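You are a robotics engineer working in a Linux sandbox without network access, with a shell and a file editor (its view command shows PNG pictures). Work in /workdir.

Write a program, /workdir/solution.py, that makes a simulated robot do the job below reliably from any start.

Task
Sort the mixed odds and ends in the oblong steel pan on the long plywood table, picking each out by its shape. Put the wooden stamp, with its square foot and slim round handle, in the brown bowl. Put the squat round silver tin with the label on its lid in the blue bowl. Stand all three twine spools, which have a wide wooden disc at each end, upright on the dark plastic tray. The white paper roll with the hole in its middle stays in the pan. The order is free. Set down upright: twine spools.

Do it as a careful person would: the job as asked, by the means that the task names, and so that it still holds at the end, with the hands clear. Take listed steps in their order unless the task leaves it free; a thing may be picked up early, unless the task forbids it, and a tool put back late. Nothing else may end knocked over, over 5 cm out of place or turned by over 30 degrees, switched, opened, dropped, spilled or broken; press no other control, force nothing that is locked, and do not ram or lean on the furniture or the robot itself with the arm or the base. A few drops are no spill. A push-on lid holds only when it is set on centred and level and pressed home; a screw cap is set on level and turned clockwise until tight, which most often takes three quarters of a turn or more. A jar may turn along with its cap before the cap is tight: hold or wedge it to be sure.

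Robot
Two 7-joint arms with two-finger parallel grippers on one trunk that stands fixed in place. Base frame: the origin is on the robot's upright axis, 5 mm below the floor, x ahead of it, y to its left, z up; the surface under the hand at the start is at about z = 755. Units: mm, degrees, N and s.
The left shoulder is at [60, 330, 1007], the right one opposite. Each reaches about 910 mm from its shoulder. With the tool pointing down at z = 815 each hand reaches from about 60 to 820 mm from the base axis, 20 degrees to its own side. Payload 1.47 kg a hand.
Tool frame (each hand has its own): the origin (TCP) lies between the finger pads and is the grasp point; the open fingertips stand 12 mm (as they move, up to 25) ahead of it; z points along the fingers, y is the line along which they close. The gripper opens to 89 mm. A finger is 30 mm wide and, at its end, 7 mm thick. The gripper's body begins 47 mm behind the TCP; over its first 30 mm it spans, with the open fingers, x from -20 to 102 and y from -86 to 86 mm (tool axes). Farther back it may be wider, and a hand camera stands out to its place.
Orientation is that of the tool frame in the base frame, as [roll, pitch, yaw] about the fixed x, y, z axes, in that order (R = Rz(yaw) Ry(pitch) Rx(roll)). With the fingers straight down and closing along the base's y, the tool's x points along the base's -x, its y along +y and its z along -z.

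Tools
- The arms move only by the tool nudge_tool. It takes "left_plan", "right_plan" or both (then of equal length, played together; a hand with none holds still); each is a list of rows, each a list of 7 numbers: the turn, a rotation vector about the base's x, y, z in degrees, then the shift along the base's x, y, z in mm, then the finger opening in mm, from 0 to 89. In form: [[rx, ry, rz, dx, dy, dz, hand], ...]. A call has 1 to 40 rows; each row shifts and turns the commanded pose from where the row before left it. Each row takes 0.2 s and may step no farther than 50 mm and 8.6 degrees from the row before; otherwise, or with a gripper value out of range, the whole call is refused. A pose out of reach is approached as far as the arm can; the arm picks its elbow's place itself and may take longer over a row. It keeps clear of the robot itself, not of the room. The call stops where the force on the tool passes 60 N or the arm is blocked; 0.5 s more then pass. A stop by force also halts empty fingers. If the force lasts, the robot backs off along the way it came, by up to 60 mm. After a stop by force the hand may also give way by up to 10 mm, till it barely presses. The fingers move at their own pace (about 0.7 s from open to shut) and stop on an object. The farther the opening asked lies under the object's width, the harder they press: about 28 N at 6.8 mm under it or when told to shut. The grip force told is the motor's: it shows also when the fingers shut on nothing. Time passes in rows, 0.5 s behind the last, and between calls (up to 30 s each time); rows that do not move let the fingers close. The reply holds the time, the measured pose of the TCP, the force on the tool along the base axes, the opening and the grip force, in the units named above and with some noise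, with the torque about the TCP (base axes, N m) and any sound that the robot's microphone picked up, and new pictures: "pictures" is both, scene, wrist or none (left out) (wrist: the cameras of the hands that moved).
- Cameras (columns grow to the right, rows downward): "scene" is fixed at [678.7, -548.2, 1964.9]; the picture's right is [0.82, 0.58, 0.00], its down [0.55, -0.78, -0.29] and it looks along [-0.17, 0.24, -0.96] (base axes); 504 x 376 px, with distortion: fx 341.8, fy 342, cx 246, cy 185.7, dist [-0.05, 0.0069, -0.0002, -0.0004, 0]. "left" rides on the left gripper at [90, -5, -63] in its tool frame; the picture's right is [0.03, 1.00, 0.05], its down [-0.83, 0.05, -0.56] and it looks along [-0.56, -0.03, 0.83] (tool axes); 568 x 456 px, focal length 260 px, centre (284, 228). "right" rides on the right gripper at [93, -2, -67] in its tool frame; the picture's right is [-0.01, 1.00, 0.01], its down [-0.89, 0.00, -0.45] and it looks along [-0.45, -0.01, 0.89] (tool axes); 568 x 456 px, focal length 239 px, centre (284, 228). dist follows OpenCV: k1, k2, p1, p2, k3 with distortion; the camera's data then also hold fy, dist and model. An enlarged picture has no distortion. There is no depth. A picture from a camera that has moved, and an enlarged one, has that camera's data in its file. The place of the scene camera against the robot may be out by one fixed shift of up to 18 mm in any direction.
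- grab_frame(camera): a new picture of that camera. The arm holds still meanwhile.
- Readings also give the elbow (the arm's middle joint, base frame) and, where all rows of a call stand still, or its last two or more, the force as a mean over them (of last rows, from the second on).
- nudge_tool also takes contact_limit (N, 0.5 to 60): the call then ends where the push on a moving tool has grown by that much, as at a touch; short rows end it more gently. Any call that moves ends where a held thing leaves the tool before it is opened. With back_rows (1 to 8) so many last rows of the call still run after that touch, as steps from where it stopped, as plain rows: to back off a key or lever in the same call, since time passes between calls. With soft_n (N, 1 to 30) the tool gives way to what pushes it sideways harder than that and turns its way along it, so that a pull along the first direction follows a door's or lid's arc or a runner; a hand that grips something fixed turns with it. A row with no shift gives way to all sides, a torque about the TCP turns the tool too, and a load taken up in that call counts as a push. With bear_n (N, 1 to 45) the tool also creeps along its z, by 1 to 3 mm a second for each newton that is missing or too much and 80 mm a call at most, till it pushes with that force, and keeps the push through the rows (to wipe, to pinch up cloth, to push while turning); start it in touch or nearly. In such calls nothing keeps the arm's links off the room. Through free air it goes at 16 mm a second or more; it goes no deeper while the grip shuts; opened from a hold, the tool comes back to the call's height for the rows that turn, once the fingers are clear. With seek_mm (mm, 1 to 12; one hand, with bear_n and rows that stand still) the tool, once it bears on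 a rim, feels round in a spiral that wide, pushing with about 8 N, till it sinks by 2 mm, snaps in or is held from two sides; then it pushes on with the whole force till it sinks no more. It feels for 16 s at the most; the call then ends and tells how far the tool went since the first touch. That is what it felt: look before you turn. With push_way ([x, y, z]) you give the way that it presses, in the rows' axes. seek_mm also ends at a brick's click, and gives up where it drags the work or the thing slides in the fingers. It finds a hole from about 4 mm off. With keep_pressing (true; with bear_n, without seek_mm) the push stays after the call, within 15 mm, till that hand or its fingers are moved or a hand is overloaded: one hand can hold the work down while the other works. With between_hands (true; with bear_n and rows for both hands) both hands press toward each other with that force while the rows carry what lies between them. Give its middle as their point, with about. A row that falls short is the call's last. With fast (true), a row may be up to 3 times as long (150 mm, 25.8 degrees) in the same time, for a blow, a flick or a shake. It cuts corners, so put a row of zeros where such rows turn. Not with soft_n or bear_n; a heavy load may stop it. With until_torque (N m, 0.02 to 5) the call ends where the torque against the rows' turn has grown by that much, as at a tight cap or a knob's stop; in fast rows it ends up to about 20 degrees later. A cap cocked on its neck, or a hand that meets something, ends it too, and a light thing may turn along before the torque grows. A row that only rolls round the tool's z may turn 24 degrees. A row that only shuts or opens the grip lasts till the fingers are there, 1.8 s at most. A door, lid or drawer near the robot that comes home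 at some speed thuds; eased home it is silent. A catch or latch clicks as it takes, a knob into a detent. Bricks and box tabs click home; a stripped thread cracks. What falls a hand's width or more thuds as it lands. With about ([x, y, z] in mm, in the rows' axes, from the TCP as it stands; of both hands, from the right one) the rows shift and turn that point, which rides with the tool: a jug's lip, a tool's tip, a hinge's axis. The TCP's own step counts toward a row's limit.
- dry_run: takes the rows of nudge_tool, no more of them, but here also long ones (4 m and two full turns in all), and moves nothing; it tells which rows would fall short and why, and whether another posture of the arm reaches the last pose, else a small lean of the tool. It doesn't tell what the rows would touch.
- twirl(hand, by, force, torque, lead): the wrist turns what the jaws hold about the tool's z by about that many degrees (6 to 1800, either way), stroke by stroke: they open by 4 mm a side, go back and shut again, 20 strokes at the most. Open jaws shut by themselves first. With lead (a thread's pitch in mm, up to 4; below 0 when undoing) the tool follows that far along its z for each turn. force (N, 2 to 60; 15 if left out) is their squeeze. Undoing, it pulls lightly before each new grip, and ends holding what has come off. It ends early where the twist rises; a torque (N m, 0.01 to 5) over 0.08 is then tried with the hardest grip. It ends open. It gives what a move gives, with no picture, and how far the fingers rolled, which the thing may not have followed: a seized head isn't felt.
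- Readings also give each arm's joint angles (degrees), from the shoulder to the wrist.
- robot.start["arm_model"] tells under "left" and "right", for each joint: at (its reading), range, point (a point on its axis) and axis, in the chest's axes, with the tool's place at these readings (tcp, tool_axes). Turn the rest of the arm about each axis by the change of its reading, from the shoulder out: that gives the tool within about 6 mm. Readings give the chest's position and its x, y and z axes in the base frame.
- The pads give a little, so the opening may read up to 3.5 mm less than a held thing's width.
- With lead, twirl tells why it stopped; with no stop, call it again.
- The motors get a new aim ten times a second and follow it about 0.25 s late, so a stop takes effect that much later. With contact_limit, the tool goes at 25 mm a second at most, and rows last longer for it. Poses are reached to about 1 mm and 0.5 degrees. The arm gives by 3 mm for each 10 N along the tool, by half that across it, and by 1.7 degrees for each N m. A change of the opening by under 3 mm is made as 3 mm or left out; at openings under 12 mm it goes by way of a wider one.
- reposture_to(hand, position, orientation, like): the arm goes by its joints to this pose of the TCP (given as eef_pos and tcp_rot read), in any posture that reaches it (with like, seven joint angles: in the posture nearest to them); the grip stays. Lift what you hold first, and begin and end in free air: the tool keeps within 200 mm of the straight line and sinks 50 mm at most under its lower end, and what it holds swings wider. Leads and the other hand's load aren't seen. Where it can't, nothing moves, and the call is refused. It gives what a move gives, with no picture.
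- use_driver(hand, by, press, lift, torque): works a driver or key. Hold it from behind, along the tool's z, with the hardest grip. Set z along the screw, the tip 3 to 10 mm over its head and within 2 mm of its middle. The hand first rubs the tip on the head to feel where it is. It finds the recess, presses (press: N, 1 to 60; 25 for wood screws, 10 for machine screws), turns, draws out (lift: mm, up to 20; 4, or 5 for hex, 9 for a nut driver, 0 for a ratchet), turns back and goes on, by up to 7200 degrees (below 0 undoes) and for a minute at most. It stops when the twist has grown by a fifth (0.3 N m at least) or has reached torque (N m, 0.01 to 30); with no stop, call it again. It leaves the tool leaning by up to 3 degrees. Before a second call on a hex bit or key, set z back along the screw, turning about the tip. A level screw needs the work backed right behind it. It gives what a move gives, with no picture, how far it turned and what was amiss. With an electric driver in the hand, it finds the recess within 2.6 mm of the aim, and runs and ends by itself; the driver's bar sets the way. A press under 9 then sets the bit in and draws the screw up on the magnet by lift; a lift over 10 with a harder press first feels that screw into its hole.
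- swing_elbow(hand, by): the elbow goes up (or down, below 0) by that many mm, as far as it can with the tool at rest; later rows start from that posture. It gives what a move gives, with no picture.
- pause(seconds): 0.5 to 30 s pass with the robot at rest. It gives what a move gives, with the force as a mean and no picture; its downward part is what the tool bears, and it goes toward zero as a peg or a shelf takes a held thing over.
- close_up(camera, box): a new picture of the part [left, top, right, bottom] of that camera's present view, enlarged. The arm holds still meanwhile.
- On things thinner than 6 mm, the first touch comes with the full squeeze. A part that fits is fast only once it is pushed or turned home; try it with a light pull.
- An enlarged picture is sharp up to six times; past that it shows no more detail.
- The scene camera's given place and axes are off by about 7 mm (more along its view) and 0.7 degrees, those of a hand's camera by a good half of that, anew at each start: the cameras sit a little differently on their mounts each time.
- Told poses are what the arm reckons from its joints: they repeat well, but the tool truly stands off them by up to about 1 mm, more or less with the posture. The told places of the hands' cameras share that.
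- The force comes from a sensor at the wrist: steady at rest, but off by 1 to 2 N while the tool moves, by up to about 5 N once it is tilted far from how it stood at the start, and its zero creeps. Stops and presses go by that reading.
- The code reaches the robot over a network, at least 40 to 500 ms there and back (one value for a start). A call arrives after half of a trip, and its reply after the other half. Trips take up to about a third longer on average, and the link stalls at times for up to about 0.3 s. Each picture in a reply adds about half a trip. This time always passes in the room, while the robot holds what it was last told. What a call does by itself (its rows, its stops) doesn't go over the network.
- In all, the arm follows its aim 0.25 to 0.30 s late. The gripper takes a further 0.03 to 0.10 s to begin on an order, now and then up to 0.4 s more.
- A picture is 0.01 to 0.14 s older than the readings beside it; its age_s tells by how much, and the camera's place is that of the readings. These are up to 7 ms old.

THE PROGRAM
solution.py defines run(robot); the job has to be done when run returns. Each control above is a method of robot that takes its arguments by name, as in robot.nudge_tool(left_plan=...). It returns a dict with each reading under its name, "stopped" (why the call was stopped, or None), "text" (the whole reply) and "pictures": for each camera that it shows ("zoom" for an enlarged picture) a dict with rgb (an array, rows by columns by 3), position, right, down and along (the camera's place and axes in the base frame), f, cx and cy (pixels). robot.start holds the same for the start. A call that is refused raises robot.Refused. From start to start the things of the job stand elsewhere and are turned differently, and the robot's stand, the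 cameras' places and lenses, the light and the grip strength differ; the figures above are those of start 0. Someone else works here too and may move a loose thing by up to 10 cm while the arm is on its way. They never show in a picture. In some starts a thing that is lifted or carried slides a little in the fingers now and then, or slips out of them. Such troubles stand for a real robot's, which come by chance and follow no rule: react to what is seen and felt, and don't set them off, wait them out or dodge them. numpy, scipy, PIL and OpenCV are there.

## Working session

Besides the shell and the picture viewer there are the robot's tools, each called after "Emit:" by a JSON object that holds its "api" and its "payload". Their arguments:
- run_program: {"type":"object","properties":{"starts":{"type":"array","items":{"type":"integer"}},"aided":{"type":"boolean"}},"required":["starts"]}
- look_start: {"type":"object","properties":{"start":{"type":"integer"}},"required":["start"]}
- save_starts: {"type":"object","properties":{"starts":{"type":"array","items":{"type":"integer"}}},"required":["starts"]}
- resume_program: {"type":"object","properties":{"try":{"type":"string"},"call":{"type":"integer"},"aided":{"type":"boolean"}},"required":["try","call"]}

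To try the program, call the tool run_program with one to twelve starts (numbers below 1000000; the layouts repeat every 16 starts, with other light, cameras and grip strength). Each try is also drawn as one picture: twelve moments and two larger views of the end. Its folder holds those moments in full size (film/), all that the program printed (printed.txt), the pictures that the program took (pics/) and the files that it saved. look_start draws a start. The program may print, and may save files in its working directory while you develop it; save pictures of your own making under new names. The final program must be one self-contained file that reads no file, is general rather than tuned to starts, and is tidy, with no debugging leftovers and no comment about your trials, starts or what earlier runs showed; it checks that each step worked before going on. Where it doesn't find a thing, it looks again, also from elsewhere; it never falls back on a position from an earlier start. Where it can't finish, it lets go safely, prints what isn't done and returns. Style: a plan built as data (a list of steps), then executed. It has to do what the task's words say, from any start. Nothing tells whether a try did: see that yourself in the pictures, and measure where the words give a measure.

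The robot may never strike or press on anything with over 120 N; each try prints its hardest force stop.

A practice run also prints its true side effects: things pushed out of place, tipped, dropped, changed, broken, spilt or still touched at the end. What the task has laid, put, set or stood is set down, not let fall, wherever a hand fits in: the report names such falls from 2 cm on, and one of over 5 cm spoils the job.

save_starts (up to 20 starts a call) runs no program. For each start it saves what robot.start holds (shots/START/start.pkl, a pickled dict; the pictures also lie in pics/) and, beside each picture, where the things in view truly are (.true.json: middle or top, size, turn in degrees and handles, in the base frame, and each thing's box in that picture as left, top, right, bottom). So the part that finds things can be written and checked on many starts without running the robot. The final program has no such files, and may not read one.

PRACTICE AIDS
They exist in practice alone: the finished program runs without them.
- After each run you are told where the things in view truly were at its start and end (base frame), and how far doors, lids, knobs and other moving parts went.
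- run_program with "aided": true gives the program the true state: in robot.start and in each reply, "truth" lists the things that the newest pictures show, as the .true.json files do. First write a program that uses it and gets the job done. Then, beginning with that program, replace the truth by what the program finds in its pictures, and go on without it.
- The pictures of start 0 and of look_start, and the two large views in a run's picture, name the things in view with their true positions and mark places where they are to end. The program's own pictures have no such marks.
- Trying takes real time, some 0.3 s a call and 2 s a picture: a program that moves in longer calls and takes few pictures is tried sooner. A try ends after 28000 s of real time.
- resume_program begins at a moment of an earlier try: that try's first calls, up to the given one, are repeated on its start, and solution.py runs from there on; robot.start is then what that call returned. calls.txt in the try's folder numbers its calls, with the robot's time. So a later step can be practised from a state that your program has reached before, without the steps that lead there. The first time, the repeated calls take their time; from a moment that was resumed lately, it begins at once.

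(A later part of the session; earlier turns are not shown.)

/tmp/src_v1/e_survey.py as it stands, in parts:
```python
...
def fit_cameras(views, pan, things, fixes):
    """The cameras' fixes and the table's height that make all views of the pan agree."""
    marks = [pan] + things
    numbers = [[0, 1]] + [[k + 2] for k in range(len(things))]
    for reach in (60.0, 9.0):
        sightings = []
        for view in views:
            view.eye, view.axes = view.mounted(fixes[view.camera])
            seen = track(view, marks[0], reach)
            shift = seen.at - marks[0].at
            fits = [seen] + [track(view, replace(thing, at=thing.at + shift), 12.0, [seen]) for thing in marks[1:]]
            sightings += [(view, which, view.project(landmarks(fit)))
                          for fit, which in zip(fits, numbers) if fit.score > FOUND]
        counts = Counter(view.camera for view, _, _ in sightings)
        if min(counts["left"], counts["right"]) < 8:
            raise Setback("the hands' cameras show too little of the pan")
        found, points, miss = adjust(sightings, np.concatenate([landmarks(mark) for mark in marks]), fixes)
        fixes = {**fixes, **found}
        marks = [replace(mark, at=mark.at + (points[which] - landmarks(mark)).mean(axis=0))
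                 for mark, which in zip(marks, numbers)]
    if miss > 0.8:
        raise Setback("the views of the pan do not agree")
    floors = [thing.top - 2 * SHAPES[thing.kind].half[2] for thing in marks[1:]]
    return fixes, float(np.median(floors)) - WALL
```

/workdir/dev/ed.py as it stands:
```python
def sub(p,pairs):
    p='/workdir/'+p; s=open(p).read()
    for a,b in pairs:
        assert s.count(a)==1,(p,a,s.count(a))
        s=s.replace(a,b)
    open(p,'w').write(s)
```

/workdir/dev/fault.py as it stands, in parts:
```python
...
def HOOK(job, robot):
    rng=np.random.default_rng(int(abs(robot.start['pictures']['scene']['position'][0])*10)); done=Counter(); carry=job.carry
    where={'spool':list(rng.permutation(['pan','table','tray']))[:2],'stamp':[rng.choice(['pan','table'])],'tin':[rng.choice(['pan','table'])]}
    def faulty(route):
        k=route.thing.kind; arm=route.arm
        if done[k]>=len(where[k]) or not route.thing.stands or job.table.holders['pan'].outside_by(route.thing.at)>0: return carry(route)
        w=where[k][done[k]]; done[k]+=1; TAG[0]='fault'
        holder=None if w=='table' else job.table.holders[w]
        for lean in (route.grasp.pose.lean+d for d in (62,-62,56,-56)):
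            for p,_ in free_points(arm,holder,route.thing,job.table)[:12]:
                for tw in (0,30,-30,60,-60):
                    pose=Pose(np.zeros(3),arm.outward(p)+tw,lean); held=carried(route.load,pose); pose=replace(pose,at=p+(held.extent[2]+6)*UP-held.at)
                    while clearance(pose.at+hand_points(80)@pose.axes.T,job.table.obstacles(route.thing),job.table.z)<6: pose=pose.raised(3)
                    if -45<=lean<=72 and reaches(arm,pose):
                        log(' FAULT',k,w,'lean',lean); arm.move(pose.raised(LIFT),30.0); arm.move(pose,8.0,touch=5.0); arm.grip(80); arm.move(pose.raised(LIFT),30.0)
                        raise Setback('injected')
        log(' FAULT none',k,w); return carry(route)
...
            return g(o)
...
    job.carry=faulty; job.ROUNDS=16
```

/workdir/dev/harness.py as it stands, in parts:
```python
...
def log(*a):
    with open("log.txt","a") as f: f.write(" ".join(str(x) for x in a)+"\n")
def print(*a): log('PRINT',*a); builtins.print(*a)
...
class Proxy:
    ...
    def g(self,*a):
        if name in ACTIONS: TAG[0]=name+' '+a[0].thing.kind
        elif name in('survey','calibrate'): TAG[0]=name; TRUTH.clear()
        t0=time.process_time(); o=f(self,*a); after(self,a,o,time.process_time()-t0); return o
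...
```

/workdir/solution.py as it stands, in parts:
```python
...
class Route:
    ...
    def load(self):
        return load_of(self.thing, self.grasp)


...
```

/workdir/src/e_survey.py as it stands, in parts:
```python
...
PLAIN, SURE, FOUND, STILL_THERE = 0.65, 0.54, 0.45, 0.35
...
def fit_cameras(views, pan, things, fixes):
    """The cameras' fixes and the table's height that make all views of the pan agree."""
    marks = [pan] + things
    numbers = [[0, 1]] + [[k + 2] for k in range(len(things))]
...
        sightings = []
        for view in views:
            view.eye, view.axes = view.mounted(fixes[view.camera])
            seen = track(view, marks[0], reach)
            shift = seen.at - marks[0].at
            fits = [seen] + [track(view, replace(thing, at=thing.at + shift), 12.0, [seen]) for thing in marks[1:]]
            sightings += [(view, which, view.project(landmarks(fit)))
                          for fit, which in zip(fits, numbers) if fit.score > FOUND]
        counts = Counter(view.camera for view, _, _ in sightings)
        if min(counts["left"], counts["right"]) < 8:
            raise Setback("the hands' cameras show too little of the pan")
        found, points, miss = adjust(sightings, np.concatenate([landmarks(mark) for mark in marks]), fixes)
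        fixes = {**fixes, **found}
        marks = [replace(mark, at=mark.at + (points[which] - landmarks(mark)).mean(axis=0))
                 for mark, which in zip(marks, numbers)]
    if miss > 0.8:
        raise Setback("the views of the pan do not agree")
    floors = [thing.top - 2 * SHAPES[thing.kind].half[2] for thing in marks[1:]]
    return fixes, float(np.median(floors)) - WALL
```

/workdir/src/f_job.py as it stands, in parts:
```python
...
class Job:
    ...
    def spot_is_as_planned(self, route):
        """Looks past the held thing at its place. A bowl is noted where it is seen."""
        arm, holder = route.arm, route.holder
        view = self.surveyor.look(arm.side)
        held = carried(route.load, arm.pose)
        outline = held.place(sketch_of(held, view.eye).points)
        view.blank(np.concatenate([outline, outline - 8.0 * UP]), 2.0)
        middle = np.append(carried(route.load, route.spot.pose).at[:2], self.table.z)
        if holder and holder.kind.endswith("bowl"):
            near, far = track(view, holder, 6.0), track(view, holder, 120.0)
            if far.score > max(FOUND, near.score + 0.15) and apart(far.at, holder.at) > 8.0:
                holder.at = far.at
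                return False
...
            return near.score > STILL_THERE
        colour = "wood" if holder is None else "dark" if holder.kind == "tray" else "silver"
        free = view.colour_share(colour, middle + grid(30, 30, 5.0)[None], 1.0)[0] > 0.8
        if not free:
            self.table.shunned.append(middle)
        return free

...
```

```bash
cd /workdir/dev && python3 - <<'EOF'
from ed import sub
sub('src/e_survey.py',[('for reach in (60.0, 9.0):','for reach in (90.0, 9.0):')])
sub('src/f_job.py',[
('''                return False
            return near.score > STILL_THERE
''','''                return False
            if near.score > PLAIN:
                holder.at = near.at
            return near.score > STILL_THERE
''')])
sub('dev/fault.py',[
('''    job.carry=faulty;''','''    for arm in job.arms:
        def grip(o,g=arm.grip):
            if TAG[0]=='let_go tin' and 50<o<62 and not done['wedge']: done['wedge']=1; o=68; log(' FAULT tin wedge')
            if TAG[0].startswith('let_go') and o==0: log(' FAULT x regrip')
            return g(o)
        arm.grip=grip
    if rng.random()<0.5: where['tin']=[]
    job.carry=faulty;''')])
EOF
python3 - <<'EOF'
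import numpy as np,pickle
for s in (4,9,13,6,0,2):
    st=pickle.load(open(f'/workdir/shots/{s}/start.pkl','rb')); rng=np.random.default_rng(int(abs(st['pictures']['scene']['position'][0])*10))
    print(s,rng.permutation(['pan','table','tray'])[:2],rng.choice(['pan','table']),rng.choice(['pan','table']),'wedge' if rng.random()<0.5 else '')
EOF
cd .. && cat src/*.py dev/harness.py dev/fault.py > solution.py && python3 -c "import solution"
```

```text
4 ['tray' 'table'] table pan wedge
9 ['table' 'tray'] table table 
13 ['pan' 'table'] table pan wedge
6 ['tray' 'table'] table pan wedge
0 ['pan' 'tray'] pan table 
2 ['table' 'pan'] table pan 
```

Emit:
{"api": "run_program", "payload": {"starts": [4,9,13,0], "aided": true}}

```text
start 4: the program crashed; ended at 777 s after 358 calls; force stops 0; side effects: twine spool tipped; twine spool tipped; twine spool was dropped, not set down; the hand isn't clear of twine spool; twine spool was let fall 7 cm into its place; picture: runs/018_start4/film.png
truly, at the start (base frame, mm): loyalty stamp middle [542.0, 205.0, 788.0], turned 108.0 degrees; curry bowl middle [739.0, -150.0, 784.0], turned -29.0 degrees; film tin middle [587.0, 289.0, 777.0], turned 38.0 degrees; rice bowl middle [550.0, 613.0, 784.0], turned 0.0 degrees; twine spool middle [531.0, 308.0, 781.0], turned 51.0 degrees; black serving tray middle [894.0, 203.0, 763.0], turned 27.0 degrees; twine spool middle [600.0, 125.0, 781.0], turned -66.0 degrees; twine spool middle [534.0, 119.0, 781.0], turned -164.0 degrees; steel pan middle [564.0, 222.0, 789.0], turned 1.0 degrees; label roll middle [599.0, 223.0, 779.0], turned 1.0 degrees
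truly, at the end (base frame, mm): loyalty stamp middle [739.0, -148.0, 776.0], turned 106.0 degrees; curry bowl middle [742.0, -148.0, 784.0], turned -28.0 degrees; film tin middle [551.0, 613.0, 778.0], turned 110.0 degrees; rice bowl middle [550.0, 613.0, 784.0], turned 0.0 degrees; twine spool middle [772.0, 288.0, 781.0], turned 48.0 degrees; black serving tray middle [894.0, 203.0, 763.0], turned 27.0 degrees; twine spool middle [530.0, 480.0, 776.0], turned -162.0 degrees; twine spool middle [679.0, 256.0, 777.0], turned 25.0 degrees; steel pan middle [564.0, 222.0, 789.0], turned 1.0 degrees; label roll middle [599.0, 223.0, 779.0], turned 1.0 degrees
Starting afresh: injected
Starting afresh: injected
Starting afresh: injected
Traceback (most recent call last):
  File "solution.py", line 1397, in run
    try: job.run()
         ~~~~~~~^^
  File "solution.py", line 1167, in run
    self.execute(plan)
    ~~~~~~~~~~~~^^^^^^
  File "solution.py", line 1175, in execute
    getattr(self, step.action)(step.route)
    ~~~~~~~~~~~~~~~~~~~~~~~~~~^^^^^^^^^^^^
  File "solution.py", line 1383, in g
    t0=time.process_time(); o=f(self,*a); after(self,a,o,time.process_time()-t0); return o
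                              ~^^^^^^^^^
  File "solution.py", line 1216, in reach_in
    self.confirm(self.surveyor.look(arm.side), route.thing, 6.0)
    ~~~~~~~~~~~~^^^^^^^^^^^^^^^^^^^^^^^^^^^^^^^^^^^^^^^^^^^^^^^^
  File "solution.py", line 1383, in g
    t0=time.process_time(); o=f(self,*a); after(self,a,o,time.process_time()-t0); return o
                              ~^^^^^^^^^
  File "solution.py", line 1299, in confirm
    seen = track(view, thing, tolerance, walls)
  File "solution.py", line 487, in track
    found = search([view], [thing], grid(reach, reach, step), step, walls)
  File "solution.py", line 463, in search
    scores = np.mean([view.rate(sketch, places, axes, 0.6 * step, walls)
                      ~~~~~~~~~^^^^^^^^^^^^^^^^^^^^^^^^^^^^^^^^^^^^^^^^^
  File "solution.py", line 409, in rate
    return outline * self.rate_colours(sketch, places, axes, walls)
                     ~~~~~~~~~~~~~~~~~^^^^^^^^^^^^^^^^^^^^^^^^^^^^^
  File "solution.py", line 418, in rate_colours
    shown = self.shows(points, pixels, walls)
  File "solution.py", line 376, in shows
    shown = sample(self.free, pixels)
  File "solution.py", line 307, in sample
    return np.concatenate([cv2.remap(image, block, None, cv2.INTER_LINEAR) for block in blocks])
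                           ~~~~~~~~~^^^^^^^^^^^^^^^^^^^^^^^^^^^^^^^^^^^^^^
cv2.error: OpenCV(4.12.0) /io/opencv/modules/imgproc/src/imgwarp.cpp:1703: error: (-215:Assertion failed) !_map1.empty() in function 'remap'

start 9: the program ran to its end; ended at 1047 s after 490 calls; force stops 0; side effects: twine spool tipped; twine spool tipped; picture: runs/018_start9/film.png
truly, at the start (base frame, mm): loyalty stamp middle [471.0, 76.0, 788.0], turned -113.0 degrees; curry bowl middle [453.0, 353.0, 783.0], turned 23.0 degrees; film tin middle [520.0, 208.0, 776.0], turned 95.0 degrees; rice bowl middle [701.0, -286.0, 783.0], turned 15.0 degrees; twine spool middle [457.0, 194.0, 781.0], turned 118.0 degrees; black serving tray middle [809.0, 92.0, 763.0], turned -170.0 degrees; twine spool middle [559.0, 31.0, 781.0], turned 176.0 degrees; twine spool middle [491.0, 21.0, 781.0], turned 104.0 degrees; steel pan middle [512.0, 101.0, 786.0], turned 10.0 degrees; label roll middle [546.0, 108.0, 779.0], turned 10.0 degrees
truly, at the end (base frame, mm): loyalty stamp middle [460.0, 354.0, 776.0], turned -93.0 degrees; curry bowl middle [462.0, 352.0, 783.0], turned 24.0 degrees; film tin middle [701.0, -285.0, 785.0], turned -175.0 degrees; rice bowl middle [700.0, -286.0, 783.0], turned 15.0 degrees; twine spool middle [870.0, 138.0, 781.0], turned 7.0 degrees; black serving tray middle [809.0, 92.0, 763.0], turned -170.0 degrees; twine spool middle [772.0, 219.0, 781.0], turned 0.0 degrees; twine spool middle [733.0, 120.0, 781.0], turned 98.0 degrees
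Starting afresh: injected
Starting afresh: injected
Starting afresh: injected
Starting afresh: injected
Starting afresh: the spool slipped out of the fingers
Done: all things are seen in their places.

start 13: the program ran to its end; ended at 2595 s after 1054 calls; force stops 0; side effects: twine spool tipped; twine spool tipped; loyalty stamp on the floor; picture: runs/018_start13/film.png
truly, at the start (base frame, mm): loyalty stamp middle [481.0, 155.0, 779.0], turned 36.0 degrees; curry bowl middle [453.0, 609.0, 774.0], turned -171.0 degrees; film tin middle [580.0, 207.0, 767.0], turned 169.0 degrees; rice bowl middle [398.0, -177.0, 774.0], turned 108.0 degrees; twine spool middle [511.0, 235.0, 772.0], turned 73.0 degrees; black serving tray middle [866.0, 113.0, 753.0], turned 59.0 degrees; twine spool middle [512.0, 17.0, 772.0], turned -37.0 degrees; twine spool middle [445.0, 49.0, 772.0], turned 63.0 degrees; label roll middle [543.0, 116.0, 770.0], turned -19.0 degrees; steel pan middle [509.0, 128.0, 779.0], turned -19.0 degrees
truly, at the end (base frame, mm): loyalty stamp middle [-126.0, 798.0, 24.0], turned -133.0 degrees; curry bowl middle [453.0, 609.0, 774.0], turned -171.0 degrees; film tin middle [398.0, -178.0, 768.0], turned 134.0 degrees; rice bowl middle [397.0, -176.0, 774.0], turned 106.0 degrees; twine spool middle [470.0, 810.0, 766.0], turned -41.0 degrees; black serving tray middle [866.0, 113.0, 753.0], turned 59.0 degrees; twine spool middle [799.0, 79.0, 771.0], turned 76.0 degrees; twine spool middle [720.0, 123.0, 771.0], turned 93.0 degrees
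Starting afresh: the spool is not where it was expected
Starting afresh: injected
Starting afresh: injected
Starting afresh: the spool slipped out of the fingers
Starting afresh: injected
Starting afresh: the spool slipped out of the fingers
Not done: a stamp was not found; a spool is not where it belongs (tray)

start 0: the program ran to its end; ended at 575 s after 255 calls; force stops 0; side effects: twine spool tipped; twine spool tipped; picture: runs/018_start0/film.png
truly, at the start (base frame, mm): loyalty stamp middle [525.0, -220.0, 788.0], turned 152.0 degrees; curry bowl middle [836.0, 83.0, 783.0], turned -166.0 degrees; film tin middle [641.0, -218.0, 777.0], turned -62.0 degrees; rice bowl middle [271.0, -674.0, 783.0], turned -106.0 degrees; twine spool middle [600.0, -171.0, 781.0], turned 78.0 degrees; black serving tray middle [801.0, -459.0, 763.0], turned -59.0 degrees; twine spool middle [511.0, -342.0, 781.0], turned -28.0 degrees; twine spool middle [467.0, -305.0, 781.0], turned 7.0 degrees; label roll middle [573.0, -293.0, 779.0], turned -47.0 degrees; steel pan middle [549.0, -267.0, 789.0], turned -47.0 degrees
truly, at the end (base frame, mm): loyalty stamp middle [834.0, 87.0, 789.0], turned -180.0 degrees; curry bowl middle [837.0, 83.0, 783.0], turned -166.0 degrees; film tin middle [264.0, -667.0, 785.0], turned -60.0 degrees; rice bowl middle [270.0, -674.0, 783.0], turned -106.0 degrees; twine spool middle [872.0, -487.0, 781.0], turned 113.0 degrees; black serving tray middle [800.0, -459.0, 763.0], turned -59.0 degrees; twine spool middle [856.0, -380.0, 781.0], turned -136.0 degrees; twine spool middle [652.0, -466.0, 781.0], turned 29.0 degrees
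Starting afresh: injected
Starting afresh: injected
Starting afresh: injected
Not done: a tin was not found
```

```bash
cd /workdir && wc -l src/*.py && cat src/a_shapes.py src/b_vision.py
```

```text
  188 src/a_shapes.py
  348 src/b_vision.py
  184 src/c_arm.py
  207 src/d_plan.py
  214 src/e_survey.py
  209 src/f_job.py
 1350 total
"""Sorts the odds and ends of a steel pan into two bowls and onto a tray.

Everything is found by fitting its shape to the pictures. Each round surveys the table, builds
a plan (a list of steps) for whatever is not yet in its place and executes it. A step that finds
something amiss ends the round, and the next round starts from what is then seen.
Units: mm, degrees and N, in the robot's base frame.
"""
from collections import Counter, namedtuple
from contextlib import suppress
from dataclasses import dataclass, field, replace
from functools import lru_cache
from itertools import product

import cv2
import numpy as np
from scipy.optimize import least_squares, minimize
from scipy.spatial.transform import Rotation

# ---------------------------------------------------------------- the job

GOALS = {"spool": "tray", "stamp": "brown bowl", "tin": "blue bowl", "roll": "pan"}
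COUNTS = {"roll": 1, "spool": 3, "tin": 1, "stamp": 1}
MUST_STAND = {"spool"}
HOLDERS = ("tray", "pan", "blue bowl", "brown bowl")
ROUGH_TABLE_Z = 755.0

UP = np.array([0.0, 0.0, 1.0])


class Setback(Exception):
    """A step did not work out; the table has to be surveyed again."""


# ---------------------------------------------------------------- geometry

def wrap(angle):
    return (angle + 180.0) % 360.0 - 180.0


def heading(azimuth):
    return np.array([np.cos(np.radians(azimuth)), np.sin(np.radians(azimuth)), 0.0])


def azimuth_of(vector):
    return float(np.degrees(np.arctan2(vector[1], vector[0])))


def unit(vectors):
    return vectors / (np.linalg.norm(vectors, axis=-1, keepdims=True) + 1e-9)


def apart(a, b):
    """Distance as seen from above."""
    return np.linalg.norm((a - b)[..., :2], axis=-1)


def frame(yaw, tilt):
    """Axes whose z leans by tilt toward the azimuth yaw."""
    out, side = heading(yaw), heading(yaw + 90.0)
    cos, sin = np.cos(np.radians(tilt)), np.sin(np.radians(tilt))
    return np.column_stack([cos * out - sin * UP, side, sin * out + cos * UP])


def grid(half_x, half_y, step):
    """Level offsets that cover a rectangle."""
    xs, ys = (np.arange(-(half // step), half // step + 1) * step for half in (half_x, half_y))
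    return np.stack(np.meshgrid(xs, ys, [0.0]), axis=-1).reshape(-1, 3)


def box_distance(x, y, half_x, half_y, corner):
    """Signed distance to a rectangle with rounded corners."""
    dx, dy = np.abs(x) - half_x + corner, np.abs(y) - half_y + corner
    outside = np.sqrt(np.maximum(dx, 0) ** 2 + np.maximum(dy, 0) ** 2)
    return outside + np.minimum(np.maximum(dx, dy), 0) - corner


# ---------------------------------------------------------------- shapes

# half: half the extent along the shape's own axes, whose origin is its middle.
Shape = namedtuple("Shape", "half corner")
SHAPES = {
    "spool": Shape((22, 22, 22), 22), "tin": Shape((25, 25, 17.5), 25), "roll": Shape((26, 26, 20), 26),
    "stamp": Shape((16, 16, 29), 1), "pan": Shape((85, 150, 32.5), 20), "tray": Shape((140, 200, 8), 15),
    "blue bowl": Shape((62, 62, 28.5), 62), "brown bowl": Shape((62, 62, 28.5), 62),
}
WALL = 4.0
TRAY_RIM = 10.0
BOWL_FLOOR_RADIUS = 27.0


@dataclass(eq=False)
class Thing:
    kind: str
    at: np.ndarray
    yaw: float = 0.0
    tilt: float = 0.0
    scale: float = 1.0
    score: float = 0.0

    @property
    def axes(self):
        return frame(self.yaw, self.tilt)

    @property
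    def half(self):
        return self.scale * np.array(SHAPES[self.kind].half)

    @property
    def stands(self):
        return abs(np.sin(np.radians(self.tilt))) < 0.2

    @property
    def extent(self):
        """Half its length along its heading, half its width and half its height, as it lies."""
        x, y, z = self.half
        cos, sin = abs(np.cos(np.radians(self.tilt))), abs(np.sin(np.radians(self.tilt)))
        return np.array([cos * x + sin * z, y, cos * z + sin * x])

    @property
    def top(self):
        return self.at[2] + self.extent[2]

    @property
    def bottom(self):
        return self.at[2] - self.extent[2]

    @property
    def walls(self):
        """Itself, if it is a holder that is high enough to hide a thing."""
        return [self] if self.kind in HOLDERS and self.kind != "tray" else []

    def place(self, points):
        """Points of the shape in the base frame."""
        return self.at + self.scale * np.asarray(points, float) @ self.axes.T

    def outside_by(self, points):
        """How far points lie outside the footprint (negative: inside)."""
        local = (points - self.at) @ frame(self.yaw, 0.0)
        corner = self.scale * SHAPES[self.kind].corner if self.stands else 1.0
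        return box_distance(local[..., 0], local[..., 1], *self.extent[:2], corner)

    def distance(self, points):
        """Distance of points to the thing or, if it is a holder, to its walls."""
        level, above = self.outside_by(points), points[..., 2] - self.top
        if self.kind.endswith("bowl"):
            slope = (self.half[0] - WALL - BOWL_FLOOR_RADIUS) / (2 * self.half[2] - WALL)
            inner = (slope * np.minimum(above, 0) - level - WALL) / np.hypot(1, slope)
            level = np.maximum(level, inner)
        elif self.kind in HOLDERS:
            level = np.maximum(level - 2 * WALL, -level - WALL)
        clear = np.sqrt(np.maximum(level, 0) ** 2 + np.maximum(above, 0) ** 2)
        return clear + np.minimum(np.maximum(level, above), 0)


@dataclass
class Table:
    """What is known of the table: its height, what stands on it, where it is bare and where not to set things."""
    z: float
    holders: dict = field(default_factory=dict)
    things: list = field(default_factory=list)
    bare: np.ndarray = None
    shunned: list = field(default_factory=list)

    @property
    def walls(self):
        return [wall for holder in self.holders.values() for wall in holder.walls]

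    def obstacles(self, but=None):
        return [thing for thing in (*self.holders.values(), *self.things) if thing is not but]

    def floor_of(self, holder):
        return np.append(holder.at[:2], self.z + WALL)

    def in_place(self, thing):
        holder = self.holders.get(GOALS[thing.kind])
        if holder is None:
            return False
        room = -holder.outside_by(thing.at) - thing.half.min()
        return thing.stands and room > TRAY_RIM if thing.kind in MUST_STAND else room > 0

    def misplaced(self):
        return [thing for thing in self.things if not self.in_place(thing)]

    def unseen(self):
        """The kinds of all that belongs to the job and has not been found."""
        found = Counter(thing.kind for thing in self.obstacles())
        return list((Counter(HOLDERS) + Counter(COUNTS) - found).elements())


# ---------------------------------------------------------------- how the shapes look

# A solid section between two heights, with its radius (or half side) at each of them.
Part = namedtuple("Part", "low high low_radius high_radius square", defaults=[False])
# A level loop round the axis; a circle unless half_y and corner are given.
Loop = namedtuple("Loop", "z half_x half_y corner", defaults=[None, None])
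# The solid parts; the edges as (loop, weight), where a negative weight forbids an edge; the
# colours as (loop, colour); and what share of the colours is enough, given glare and contents.
Look = namedtuple("Look", "parts edges colours enough", defaults=[0.9])


def bowl_look(colour):
    return Look([], [(Loop(28, 61), 1.0)],
                [(Loop(20, 51), colour), (Loop(5, 40), colour), (Loop(-10, 32), colour)], 0.5)


LOOKS = {
    "spool": Look([Part(-22, -18, 22, 22), Part(-18, 18, 19, 19), Part(18, 22, 22, 22)],
                  [(Loop(z, 21.7), weight) for z, weight in ((-22, 1), (-18, 0.4), (18, 0.4), (22, 1))],
                  [(Loop(z, radius), "wood") for z, radius in ((-22, 8), (-22, 17), (22, 8), (22, 17))]
                  + [(Loop(z, 19), "twine") for z in (-10, 0, 10)]),
    "tin": Look([Part(-16, 16.5, 24, 24.7)],
                [(Loop(-16, 24), 0.6), (Loop(16.5, 24.6), 1), (Loop(17.5, 19), 1),
                 (Loop(-16, 9.3), -1), (Loop(17.5, 9.5), -1)],
                [(Loop(z, radius), "silver") for z, radius in
                 ((17.5, 6), (17.5, 16), (-16, 6), (-16, 16), (-7, 24), (7, 25))], 0.8),
    "roll": Look([Part(-20, 20, 26, 26)],
                 [(Loop(z, radius), weight) for z in (-20, 20)
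                  for radius, weight in ((25.8, 1), (20, -0.5), (10, 2))],
                 [(Loop(z, radius), colour) for z in (-20, 20)
                  for radius, colour in ((5, "shade"), (18, "silver"))] + [(Loop(0, 26), "silver")]),
    "stamp": Look([Part(-29, -11, 16, 16, True), Part(-11, 28.5, 8.5, 12.8)],
                  [(Loop(-29, 15.5, 15.5, 1), 0.5), (Loop(-11, 15.7, 15.7, 1), 0.7), (Loop(28.5, 12.8), 1.5)],
                  [(Loop(29, 7), "wood"), (Loop(15, 11), "wood"), (Loop(0, 9.6), "wood"),
                   (Loop(-11, 12.5, 12.5, 1), "wood"), (Loop(-18, 16, 16, 1), "wood")]),
    "pan": Look([], [(Loop(33, 93.3, 158.4, 28), 1), (Loop(32.5, 82, 146.8, 17), 0.6)],
                [(Loop(32.5, 87.5, 152.5, 22), "silver"), (Loop(32.5, 65, 130, 20), "silver"),
                 (Loop(32.5, 104, 169, 38), "wood")]),
    "tray": Look([], [(Loop(4, 140, 200, 15), 1)],
                 [(Loop(4, 125, 185, 15), "dark"), (Loop(0, 70, 120, 15), "dark"),
                  (Loop(0, 158, 218, 30), "wood")]),
    "blue bowl": bowl_look("blue"),
    "brown bowl": bowl_look("brown"),
}

# What shows of a shape from one side, in the shape's own frame.
Sketch = namedtuple("Sketch", "points tangents weights patches colours enough")


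@lru_cache(maxsize=None)
def loop_points(loop, count):
    """Evenly spaced points of a loop, their tangents and their spacing."""
    half = np.array([loop.half_x, loop.half_y or loop.half_x])
    corner = loop.corner or loop.half_x
    angles = np.radians(np.arange(1, 363, 2))
    rays = np.column_stack([np.cos(angles), np.sin(angles)])
    line = np.column_stack([np.sign(rays) * (half - corner) + corner * rays, np.full(len(rays), loop.z)])
    run = np.concatenate([[0], np.cumsum(np.linalg.norm(np.diff(line, axis=0), axis=1))])
    stops = (np.arange(count) + 0.5) * run[-1] / count
    behind, ahead = (np.column_stack([np.interp(stops + lead, run, axis) for axis in line.T])
                     for lead in (-0.1, 0.1))
    return (behind + ahead) / 2, unit(ahead - behind), run[-1] / count


def in_sight(parts, points, eye):
    """Which points of a shape its own parts do not hide from the eye."""
    probes = points[:, None] + unit(eye - points)[:, None] * np.arange(1.0, 70.0, 1.5)[:, None]
    hidden = np.zeros(len(points), bool)
    for part in parts:
        share = (probes[..., 2] - part.low) / (part.high - part.low)
        radius = part.low_radius + share * (part.high_radius - part.low_radius)
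        off_axis = np.linalg.norm(probes[..., :2], ord=np.inf if part.square else 2, axis=-1)
        within = (probes[..., 2] > part.low + 0.2) & (probes[..., 2] < part.high - 0.2)
        hidden |= (within & (off_axis < radius - 0.7)).any(axis=1)
    return ~hidden


def sketch_of(thing, eye):
    look = LOOKS[thing.kind]
    eye = (eye - thing.at) @ thing.axes / thing.scale
    edges = []
    for loop, weight in look.edges:
        points, tangents, spacing = loop_points(loop, 36 if look.parts else 90)
        edges.append((points, tangents, np.full(len(points), weight * spacing)))
    for part in look.parts:
        off_axis = np.hypot(eye[0], eye[1])
        graze = np.degrees(np.arccos(min(1.0, part.low_radius / (off_axis + 1e-9))))
        for azimuth in (45, 135, 225, 315) if part.square else azimuth_of(eye) + np.array([-graze, graze]):
            out = heading(azimuth) * (np.sqrt(2) if part.square else 1.0)
            low, high = part.low_radius * out + part.low * UP, part.high_radius * out + part.high * UP
            count = int((part.high - part.low) // 5) if graze > 0 else 0
            points = low + (np.arange(count)[:, None] + 0.5) / max(count, 1) * (high - low)
            edges.append((points, np.tile(unit(high - low), (count, 1)), np.full(count, 5.0)))
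    points, tangents, weights = (np.concatenate(column) for column in zip(*edges))
    weights = weights * np.linalg.norm(np.cross(tangents, unit(eye - points)), axis=1)
    if look.parts:
        # Edges close to the ground are blurred by the thing's shadow.
        weights = weights * np.interp(thing.place(points)[:, 2] - thing.bottom, (0, 25), (0.35, 1.0))
    count = 10 if look.parts else 20
    patches = np.concatenate([loop_points(loop, count)[0] for loop, _ in look.colours])
    colours = np.repeat([colour for _, colour in look.colours], count)
    seen, shown = in_sight(look.parts, points, eye), in_sight(look.parts, patches, eye)
    if look.parts and not thing.stands:
        # The end faces of a lying thing are in the shade, or mirror the ground.
        shown &= abs(patches[:, 2]) < SHAPES[thing.kind].half[2] - 2
    return Sketch(points[seen], tangents[seen], weights[seen], patches[shown], colours[shown], look.enough)


# ---------------------------------------------------------------- pictures

def ramp(values, zero, one):
    return np.clip((values - zero) / (one - zero), 0.0, 1.0)


def sample(image, pixels):
    """The image's values at a table of (column, row) positions."""
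    blocks = np.array_split((pixels - 0.5).astype(np.float32), len(pixels) // 30000 + 1)
    return np.concatenate([cv2.remap(image, block, None, cv2.INTER_LINEAR) for block in blocks])


class View:
    """A picture together with the place and lens of the camera that took it."""

    def __init__(self, camera, picture, fix):
        self.camera = camera
        self.rgb = np.asarray(picture["rgb"], np.float32)
        self.focal, self.centre = picture["f"], np.array([picture["cx"], picture["cy"]])
        self.told_eye = np.array(picture["position"], float)
        self.told_axes = np.column_stack([picture[name] for name in ("right", "down", "along")])
        self.eye, self.axes = self.mounted(fix)
        self.free = np.zeros(self.rgb.shape[:2], np.float32)
        self.free[3:-3, 3:-3] = 1.0
        self.colours, self.least_colour_fit = self.colour_maps(), 0.0
        self.edge_maps = {}

    def mounted(self, fix):
        """The camera's place and axes after a correction: a shift and a turn in its own axes."""
        turn = Rotation.from_rotvec(fix[3:], degrees=True).as_matrix()
        return self.told_eye + self.told_axes @ fix[:3], self.told_axes @ turn

    def project(self, points, fix=None):
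        eye, axes = (self.eye, self.axes) if fix is None else self.mounted(fix)
        local = (points - eye) @ axes
        return self.centre + self.focal * local[..., :2] / np.maximum(local[..., 2:], 5.0)

    def pixels_per_mm(self, point):
        return self.focal / max((point - self.eye) @ self.axes[:, 2], 50.0)

    def blank(self, points, margin=6.0):
        """Leaves out the part of the picture that a convex body covers."""
        hull = cv2.convexHull(np.clip(self.project(points), -5000, 5000).astype(np.int32))
        cv2.fillConvexPoly(self.free, hull, 0.0)
        cv2.polylines(self.free, [hull], True, 0.0, int(2 * margin * self.pixels_per_mm(points[0])) + 1)

    def colour_maps(self):
        """For each colour name, how well each pixel fits it."""
        smooth = cv2.GaussianBlur(self.rgb, (0, 0), 1.0)
        red, blue, value = smooth[..., 0], smooth[..., 2], smooth.mean(axis=2)
        warmth = (red - blue) / (red + blue + 10.0)
        wood = ramp(warmth, 0.14, 0.26)
        plain = ramp(np.abs(warmth - 0.05), 0.26, 0.15)
        light = value / max(np.average(value, weights=wood + 1e-6), 1.0)
        maps = {"wood": wood * ramp(light, 0.25, 0.4), "twine": ramp(warmth, 0.08, 0.22),
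                "silver": plain * ramp(light, 0.4, 0.65), "shade": ramp(light, 1.4, 0.9),
                "light": ramp(light, 0.6, 0.8),
                "dark": ramp(light, 0.85, 0.55) * ramp(warmth, 0.5, 0.35),
                "blue": ramp(warmth, -0.06, -0.18), "brown": wood * ramp(light, 1.05, 0.8)}
        return {name: image.astype(np.float32) for name, image in maps.items()}

    def edge_map(self, blur):
        """Cosine and sine of twice the edges' direction, scaled to near 1 on any clear edge."""
        level = int(round(2 * np.log2(max(blur, 1.0))))
        if level not in self.edge_maps:
            sigma = 2 ** (level / 2)
            red, green, blue = np.moveaxis(np.sqrt(self.rgb + 8.0), 2, 0)
            channels = np.dstack([(red + green + blue) / 3, 0.8 * (red - blue), red - green])
            smooth = cv2.GaussianBlur(channels, (0, 0), sigma)
            dx, dy = (cv2.Sobel(smooth, cv2.CV_32F, *order, scale=sigma / 8) for order in ((1, 0), (0, 1)))
            xx, xy, yy = (dx * dx).sum(axis=2), (dx * dy).sum(axis=2), (dy * dy).sum(axis=2)
            strength = np.sqrt(xx + yy) + 1e-6
            peak = cv2.dilate(strength, np.ones((2 * int(2 * sigma) + 1,) * 2, np.uint8))
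            self.edge_maps[level] = np.dstack([xx - yy, 2 * xy]) / (strength * np.hypot(peak, 0.12))[..., None]
        return self.edge_maps[level]

    def shows(self, points, pixels, walls):
        """1 where points are in the picture and not behind the hand or a holder's wall."""
        shown = sample(self.free, pixels)
        for holder in walls:
            share = np.maximum(holder.top - points[..., 2:], 0) / (self.eye[2] - points[..., 2:])
            passing = holder.outside_by(points + share * (self.eye - points))
            inside = holder.outside_by(points) < 0
            shown = shown * ((share[..., 0] == 0) | np.where(inside, passing < -WALL, passing > WALL))
        return shown

    def share_shown(self, thing, walls=()):
        """How much of a thing's outline is in sight."""
        sketch = sketch_of(thing, self.eye)
        points = thing.place(sketch.points)[None]
        return np.average(self.shows(points, self.project(points), walls)[0], weights=abs(sketch.weights))

    def colour_share(self, colour, points, hidden=0.0):
        """For each row of points, the share that has a colour; those out of sight count as hidden."""
        pixels = self.project(points)
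        shown = sample(self.free, pixels)
        return (sample(self.colours[colour], pixels) * shown + hidden * (1 - shown)).mean(axis=1)

    def rate(self, sketch, places, axes, blur_mm, walls=()):
        """How well the sketch fits the picture at each of many places, from 0 to 1."""
        turn = np.swapaxes(axes, -1, -2)
        points = places[:, None] + sketch.points @ turn
        pixels = self.project(points)
        along = unit(self.project(points + sketch.tangents @ turn) - pixels)
        edges = sample(self.edge_map(blur_mm * self.pixels_per_mm(places.mean(axis=0))), pixels)
        match = (edges[..., 0] * (along[..., 1] ** 2 - along[..., 0] ** 2)
                 - 2 * edges[..., 1] * along[..., 0] * along[..., 1])
        wanted, forbidden = np.maximum(sketch.weights, 0), np.maximum(-sketch.weights, 0)
        shown = self.shows(points, pixels, walls)
        outline = (match * shown) @ wanted - (np.maximum(match, 0) * shown) @ forbidden
        outline /= np.maximum(shown @ wanted, 0.4 * wanted.sum())
        return outline * self.rate_colours(sketch, places, axes, walls)

    def rate_colours(self, sketch, places, axes, walls=()):
        points = places[:, None] + sketch.patches @ np.swapaxes(axes, -1, -2)
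        pixels = self.project(points)
        fits = np.zeros(pixels.shape[:2])
        for colour in set(sketch.colours):
            which = sketch.colours == colour
            fits[:, which] = sample(self.colours[colour], pixels[:, which])
        shown = self.shows(points, pixels, walls)
        share = (fits * shown).sum(axis=1) / np.maximum(shown.sum(axis=1), 0.3 * len(sketch.patches))
        return np.clip(share / sketch.enough, self.least_colour_fit, 1.0)


# ---------------------------------------------------------------- fitting shapes to pictures

def refine(views, thing, step, walls=(), free=("x", "y", "yaw", "scale")):
    """Climbs to the best fit near a guess, in ever finer steps."""
    names = ("x", "y", "z", "yaw", "tilt", "scale")
    round_about = SHAPES[thing.kind].corner == SHAPES[thing.kind].half[0]
    if round_about and thing.tilt % 180 == 0 and "tilt" not in free:
        free = [name for name in free if name != "yaw"]
    size = thing.half.max()
    moves = np.array(list(product(*[(0, -1, 1) if name in free else (0,) for name in names])))
    moves = moves * [1, 1, 1, np.degrees(1 / size), np.degrees(1 / size), 0.5 / size]
    state = np.array([*thing.at, thing.yaw, thing.tilt, thing.scale])
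    while step > 0.15:
        sketches = [sketch_of(thing, view.eye) for view in views]
        for _ in range(6):
            states = state + step * moves
            axes = Rotation.from_euler("ZY", states[:, 3:5], degrees=True).as_matrix() * states[:, 5, None, None]
            scores = np.mean([view.rate(sketch, states[:, :3], axes, max(0.7 * step, min(size / 35, 1.7)), walls)
                              for view, sketch in zip(views, sketches)], axis=0)
            scores -= 5.0 * (states[:, 5] - 1) ** 2 + 3.0 * np.maximum(abs(states[:, 5] - 1) - 0.12, 0)
            best = int(scores.argmax())
            state = states[best]
            if best == 0:
                break
        thing = Thing(thing.kind, state[:3], *state[3:], score=scores[best])
        step /= 2.0
    return thing


def search(views, guesses, offsets, step, walls=(), keep=1):
    """Tries each guess at each offset and refines the best few that lie apart; best first."""
    trials = []
    for guess in guesses:
        sketches = [sketch_of(guess, view.eye) for view in views]
        places, axes = guess.at + offsets, guess.axes * guess.scale
        if len(places) > 100:
            colours = np.mean([view.rate_colours(sketch, places, axes, walls)
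                               for view, sketch in zip(views, sketches)], axis=0)
            places = places[colours >= max(0.4, 0.75 * colours.max())]
        if len(places):
            scores = np.mean([view.rate(sketch, places, axes, 0.6 * step, walls)
                              for view, sketch in zip(views, sketches)], axis=0)
            for _ in range(keep):
                best = int(scores.argmax())
                trials.append(replace(guess, at=places[best], score=scores[best]))
                scores[apart(places, places[best]) < guess.half[0]] = 0.0
    leaders = []
    for trial in sorted(trials, key=lambda trial: -trial.score):
        near = [other for other in leaders if apart(other.at, trial.at) < trial.half[0]]
        if trial.score > 0.12 and len(near) < 2 and len(leaders) < 2 * keep:
            leaders.append(trial)
    return sorted((refine(views, leader, 0.7 * step, walls) for leader in leaders),
                  key=lambda thing: -thing.score)


def resting(kind, point, yaw=0.0, tilt=0.0):
    """A thing of its usual size that rests on a point."""
    thing = Thing(kind, np.array(point, float), yaw, tilt)
    return replace(thing, at=thing.at + thing.extent[2] * UP)


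def track(view, thing, reach, walls=()):
    """The thing's best fit within reach of where it was; its score is 0 if there is none."""
    step = min(reach / 3.0, thing.half.min() / 8.0)
    found = search([view], [thing], grid(reach, reach, step), step, walls)
    return found[0] if found else replace(thing, score=0.0)


def has_risen(view, holder, rise):
    """Whether a holder is seen to have come along with the hand."""
    risen = track(view, replace(holder, at=holder.at + rise), 6.0)
    return risen.score > max(track(view, holder, 15.0).score, 0.2)


def landmarks(thing):
    """The points of a fitted shape that one picture pins down best."""
    x, y, z = SHAPES[thing.kind].half
    if thing.kind == "pan":
        return thing.place([(0, -y, z), (0, y, z)])
    return thing.place([(0, 0, z * np.sign(thing.axes[2, 2]) if thing.stands else 0)])


def adjust(sightings, points, fixes):
    """Finds the cameras' mounting errors and the landmarks' places from many sightings.

    Each sighting is (view, landmark numbers, pixels). Returns the fixes, the points and how
    far the sightings still miss, in mm.
    """
    cameras = sorted({view.camera for view, _, _ in sightings})
    spreads = np.array([[12.0] * 3 + [0.7] * 3 if camera == "scene" else [3.0] * 3 + [0.4] * 3
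                        for camera in cameras])

    def unpack(values):
        return (dict(zip(cameras, values[:spreads.size].reshape(-1, 6))),
                values[spreads.size:].reshape(-1, 3))

    def misses(values):
        found, places = unpack(values)
        return np.concatenate([(view.project(places[numbers], found[view.camera]) - pixels).ravel()
                               / view.pixels_per_mm(points[numbers].mean(axis=0))
                               for view, numbers, pixels in sightings])

    def residuals(values):
        miss = misses(values) / 0.5
        return np.concatenate([np.sign(miss) * np.sqrt(2 * np.log1p(miss ** 2 / 2)),
                               values[:spreads.size] / spreads.ravel(),
                               (values[spreads.size:] - points.ravel()) / 100.0])

    first = np.concatenate([fixes[camera] for camera in cameras] + [points.ravel()])
    rough = least_squares(lambda values: np.concatenate([misses(values), residuals(values)[-len(first):]]),
                          first, loss="soft_l1").x
    values = least_squares(residuals, rough).x
    return (*unpack(values), float(np.median(np.abs(misses(values)))))
```

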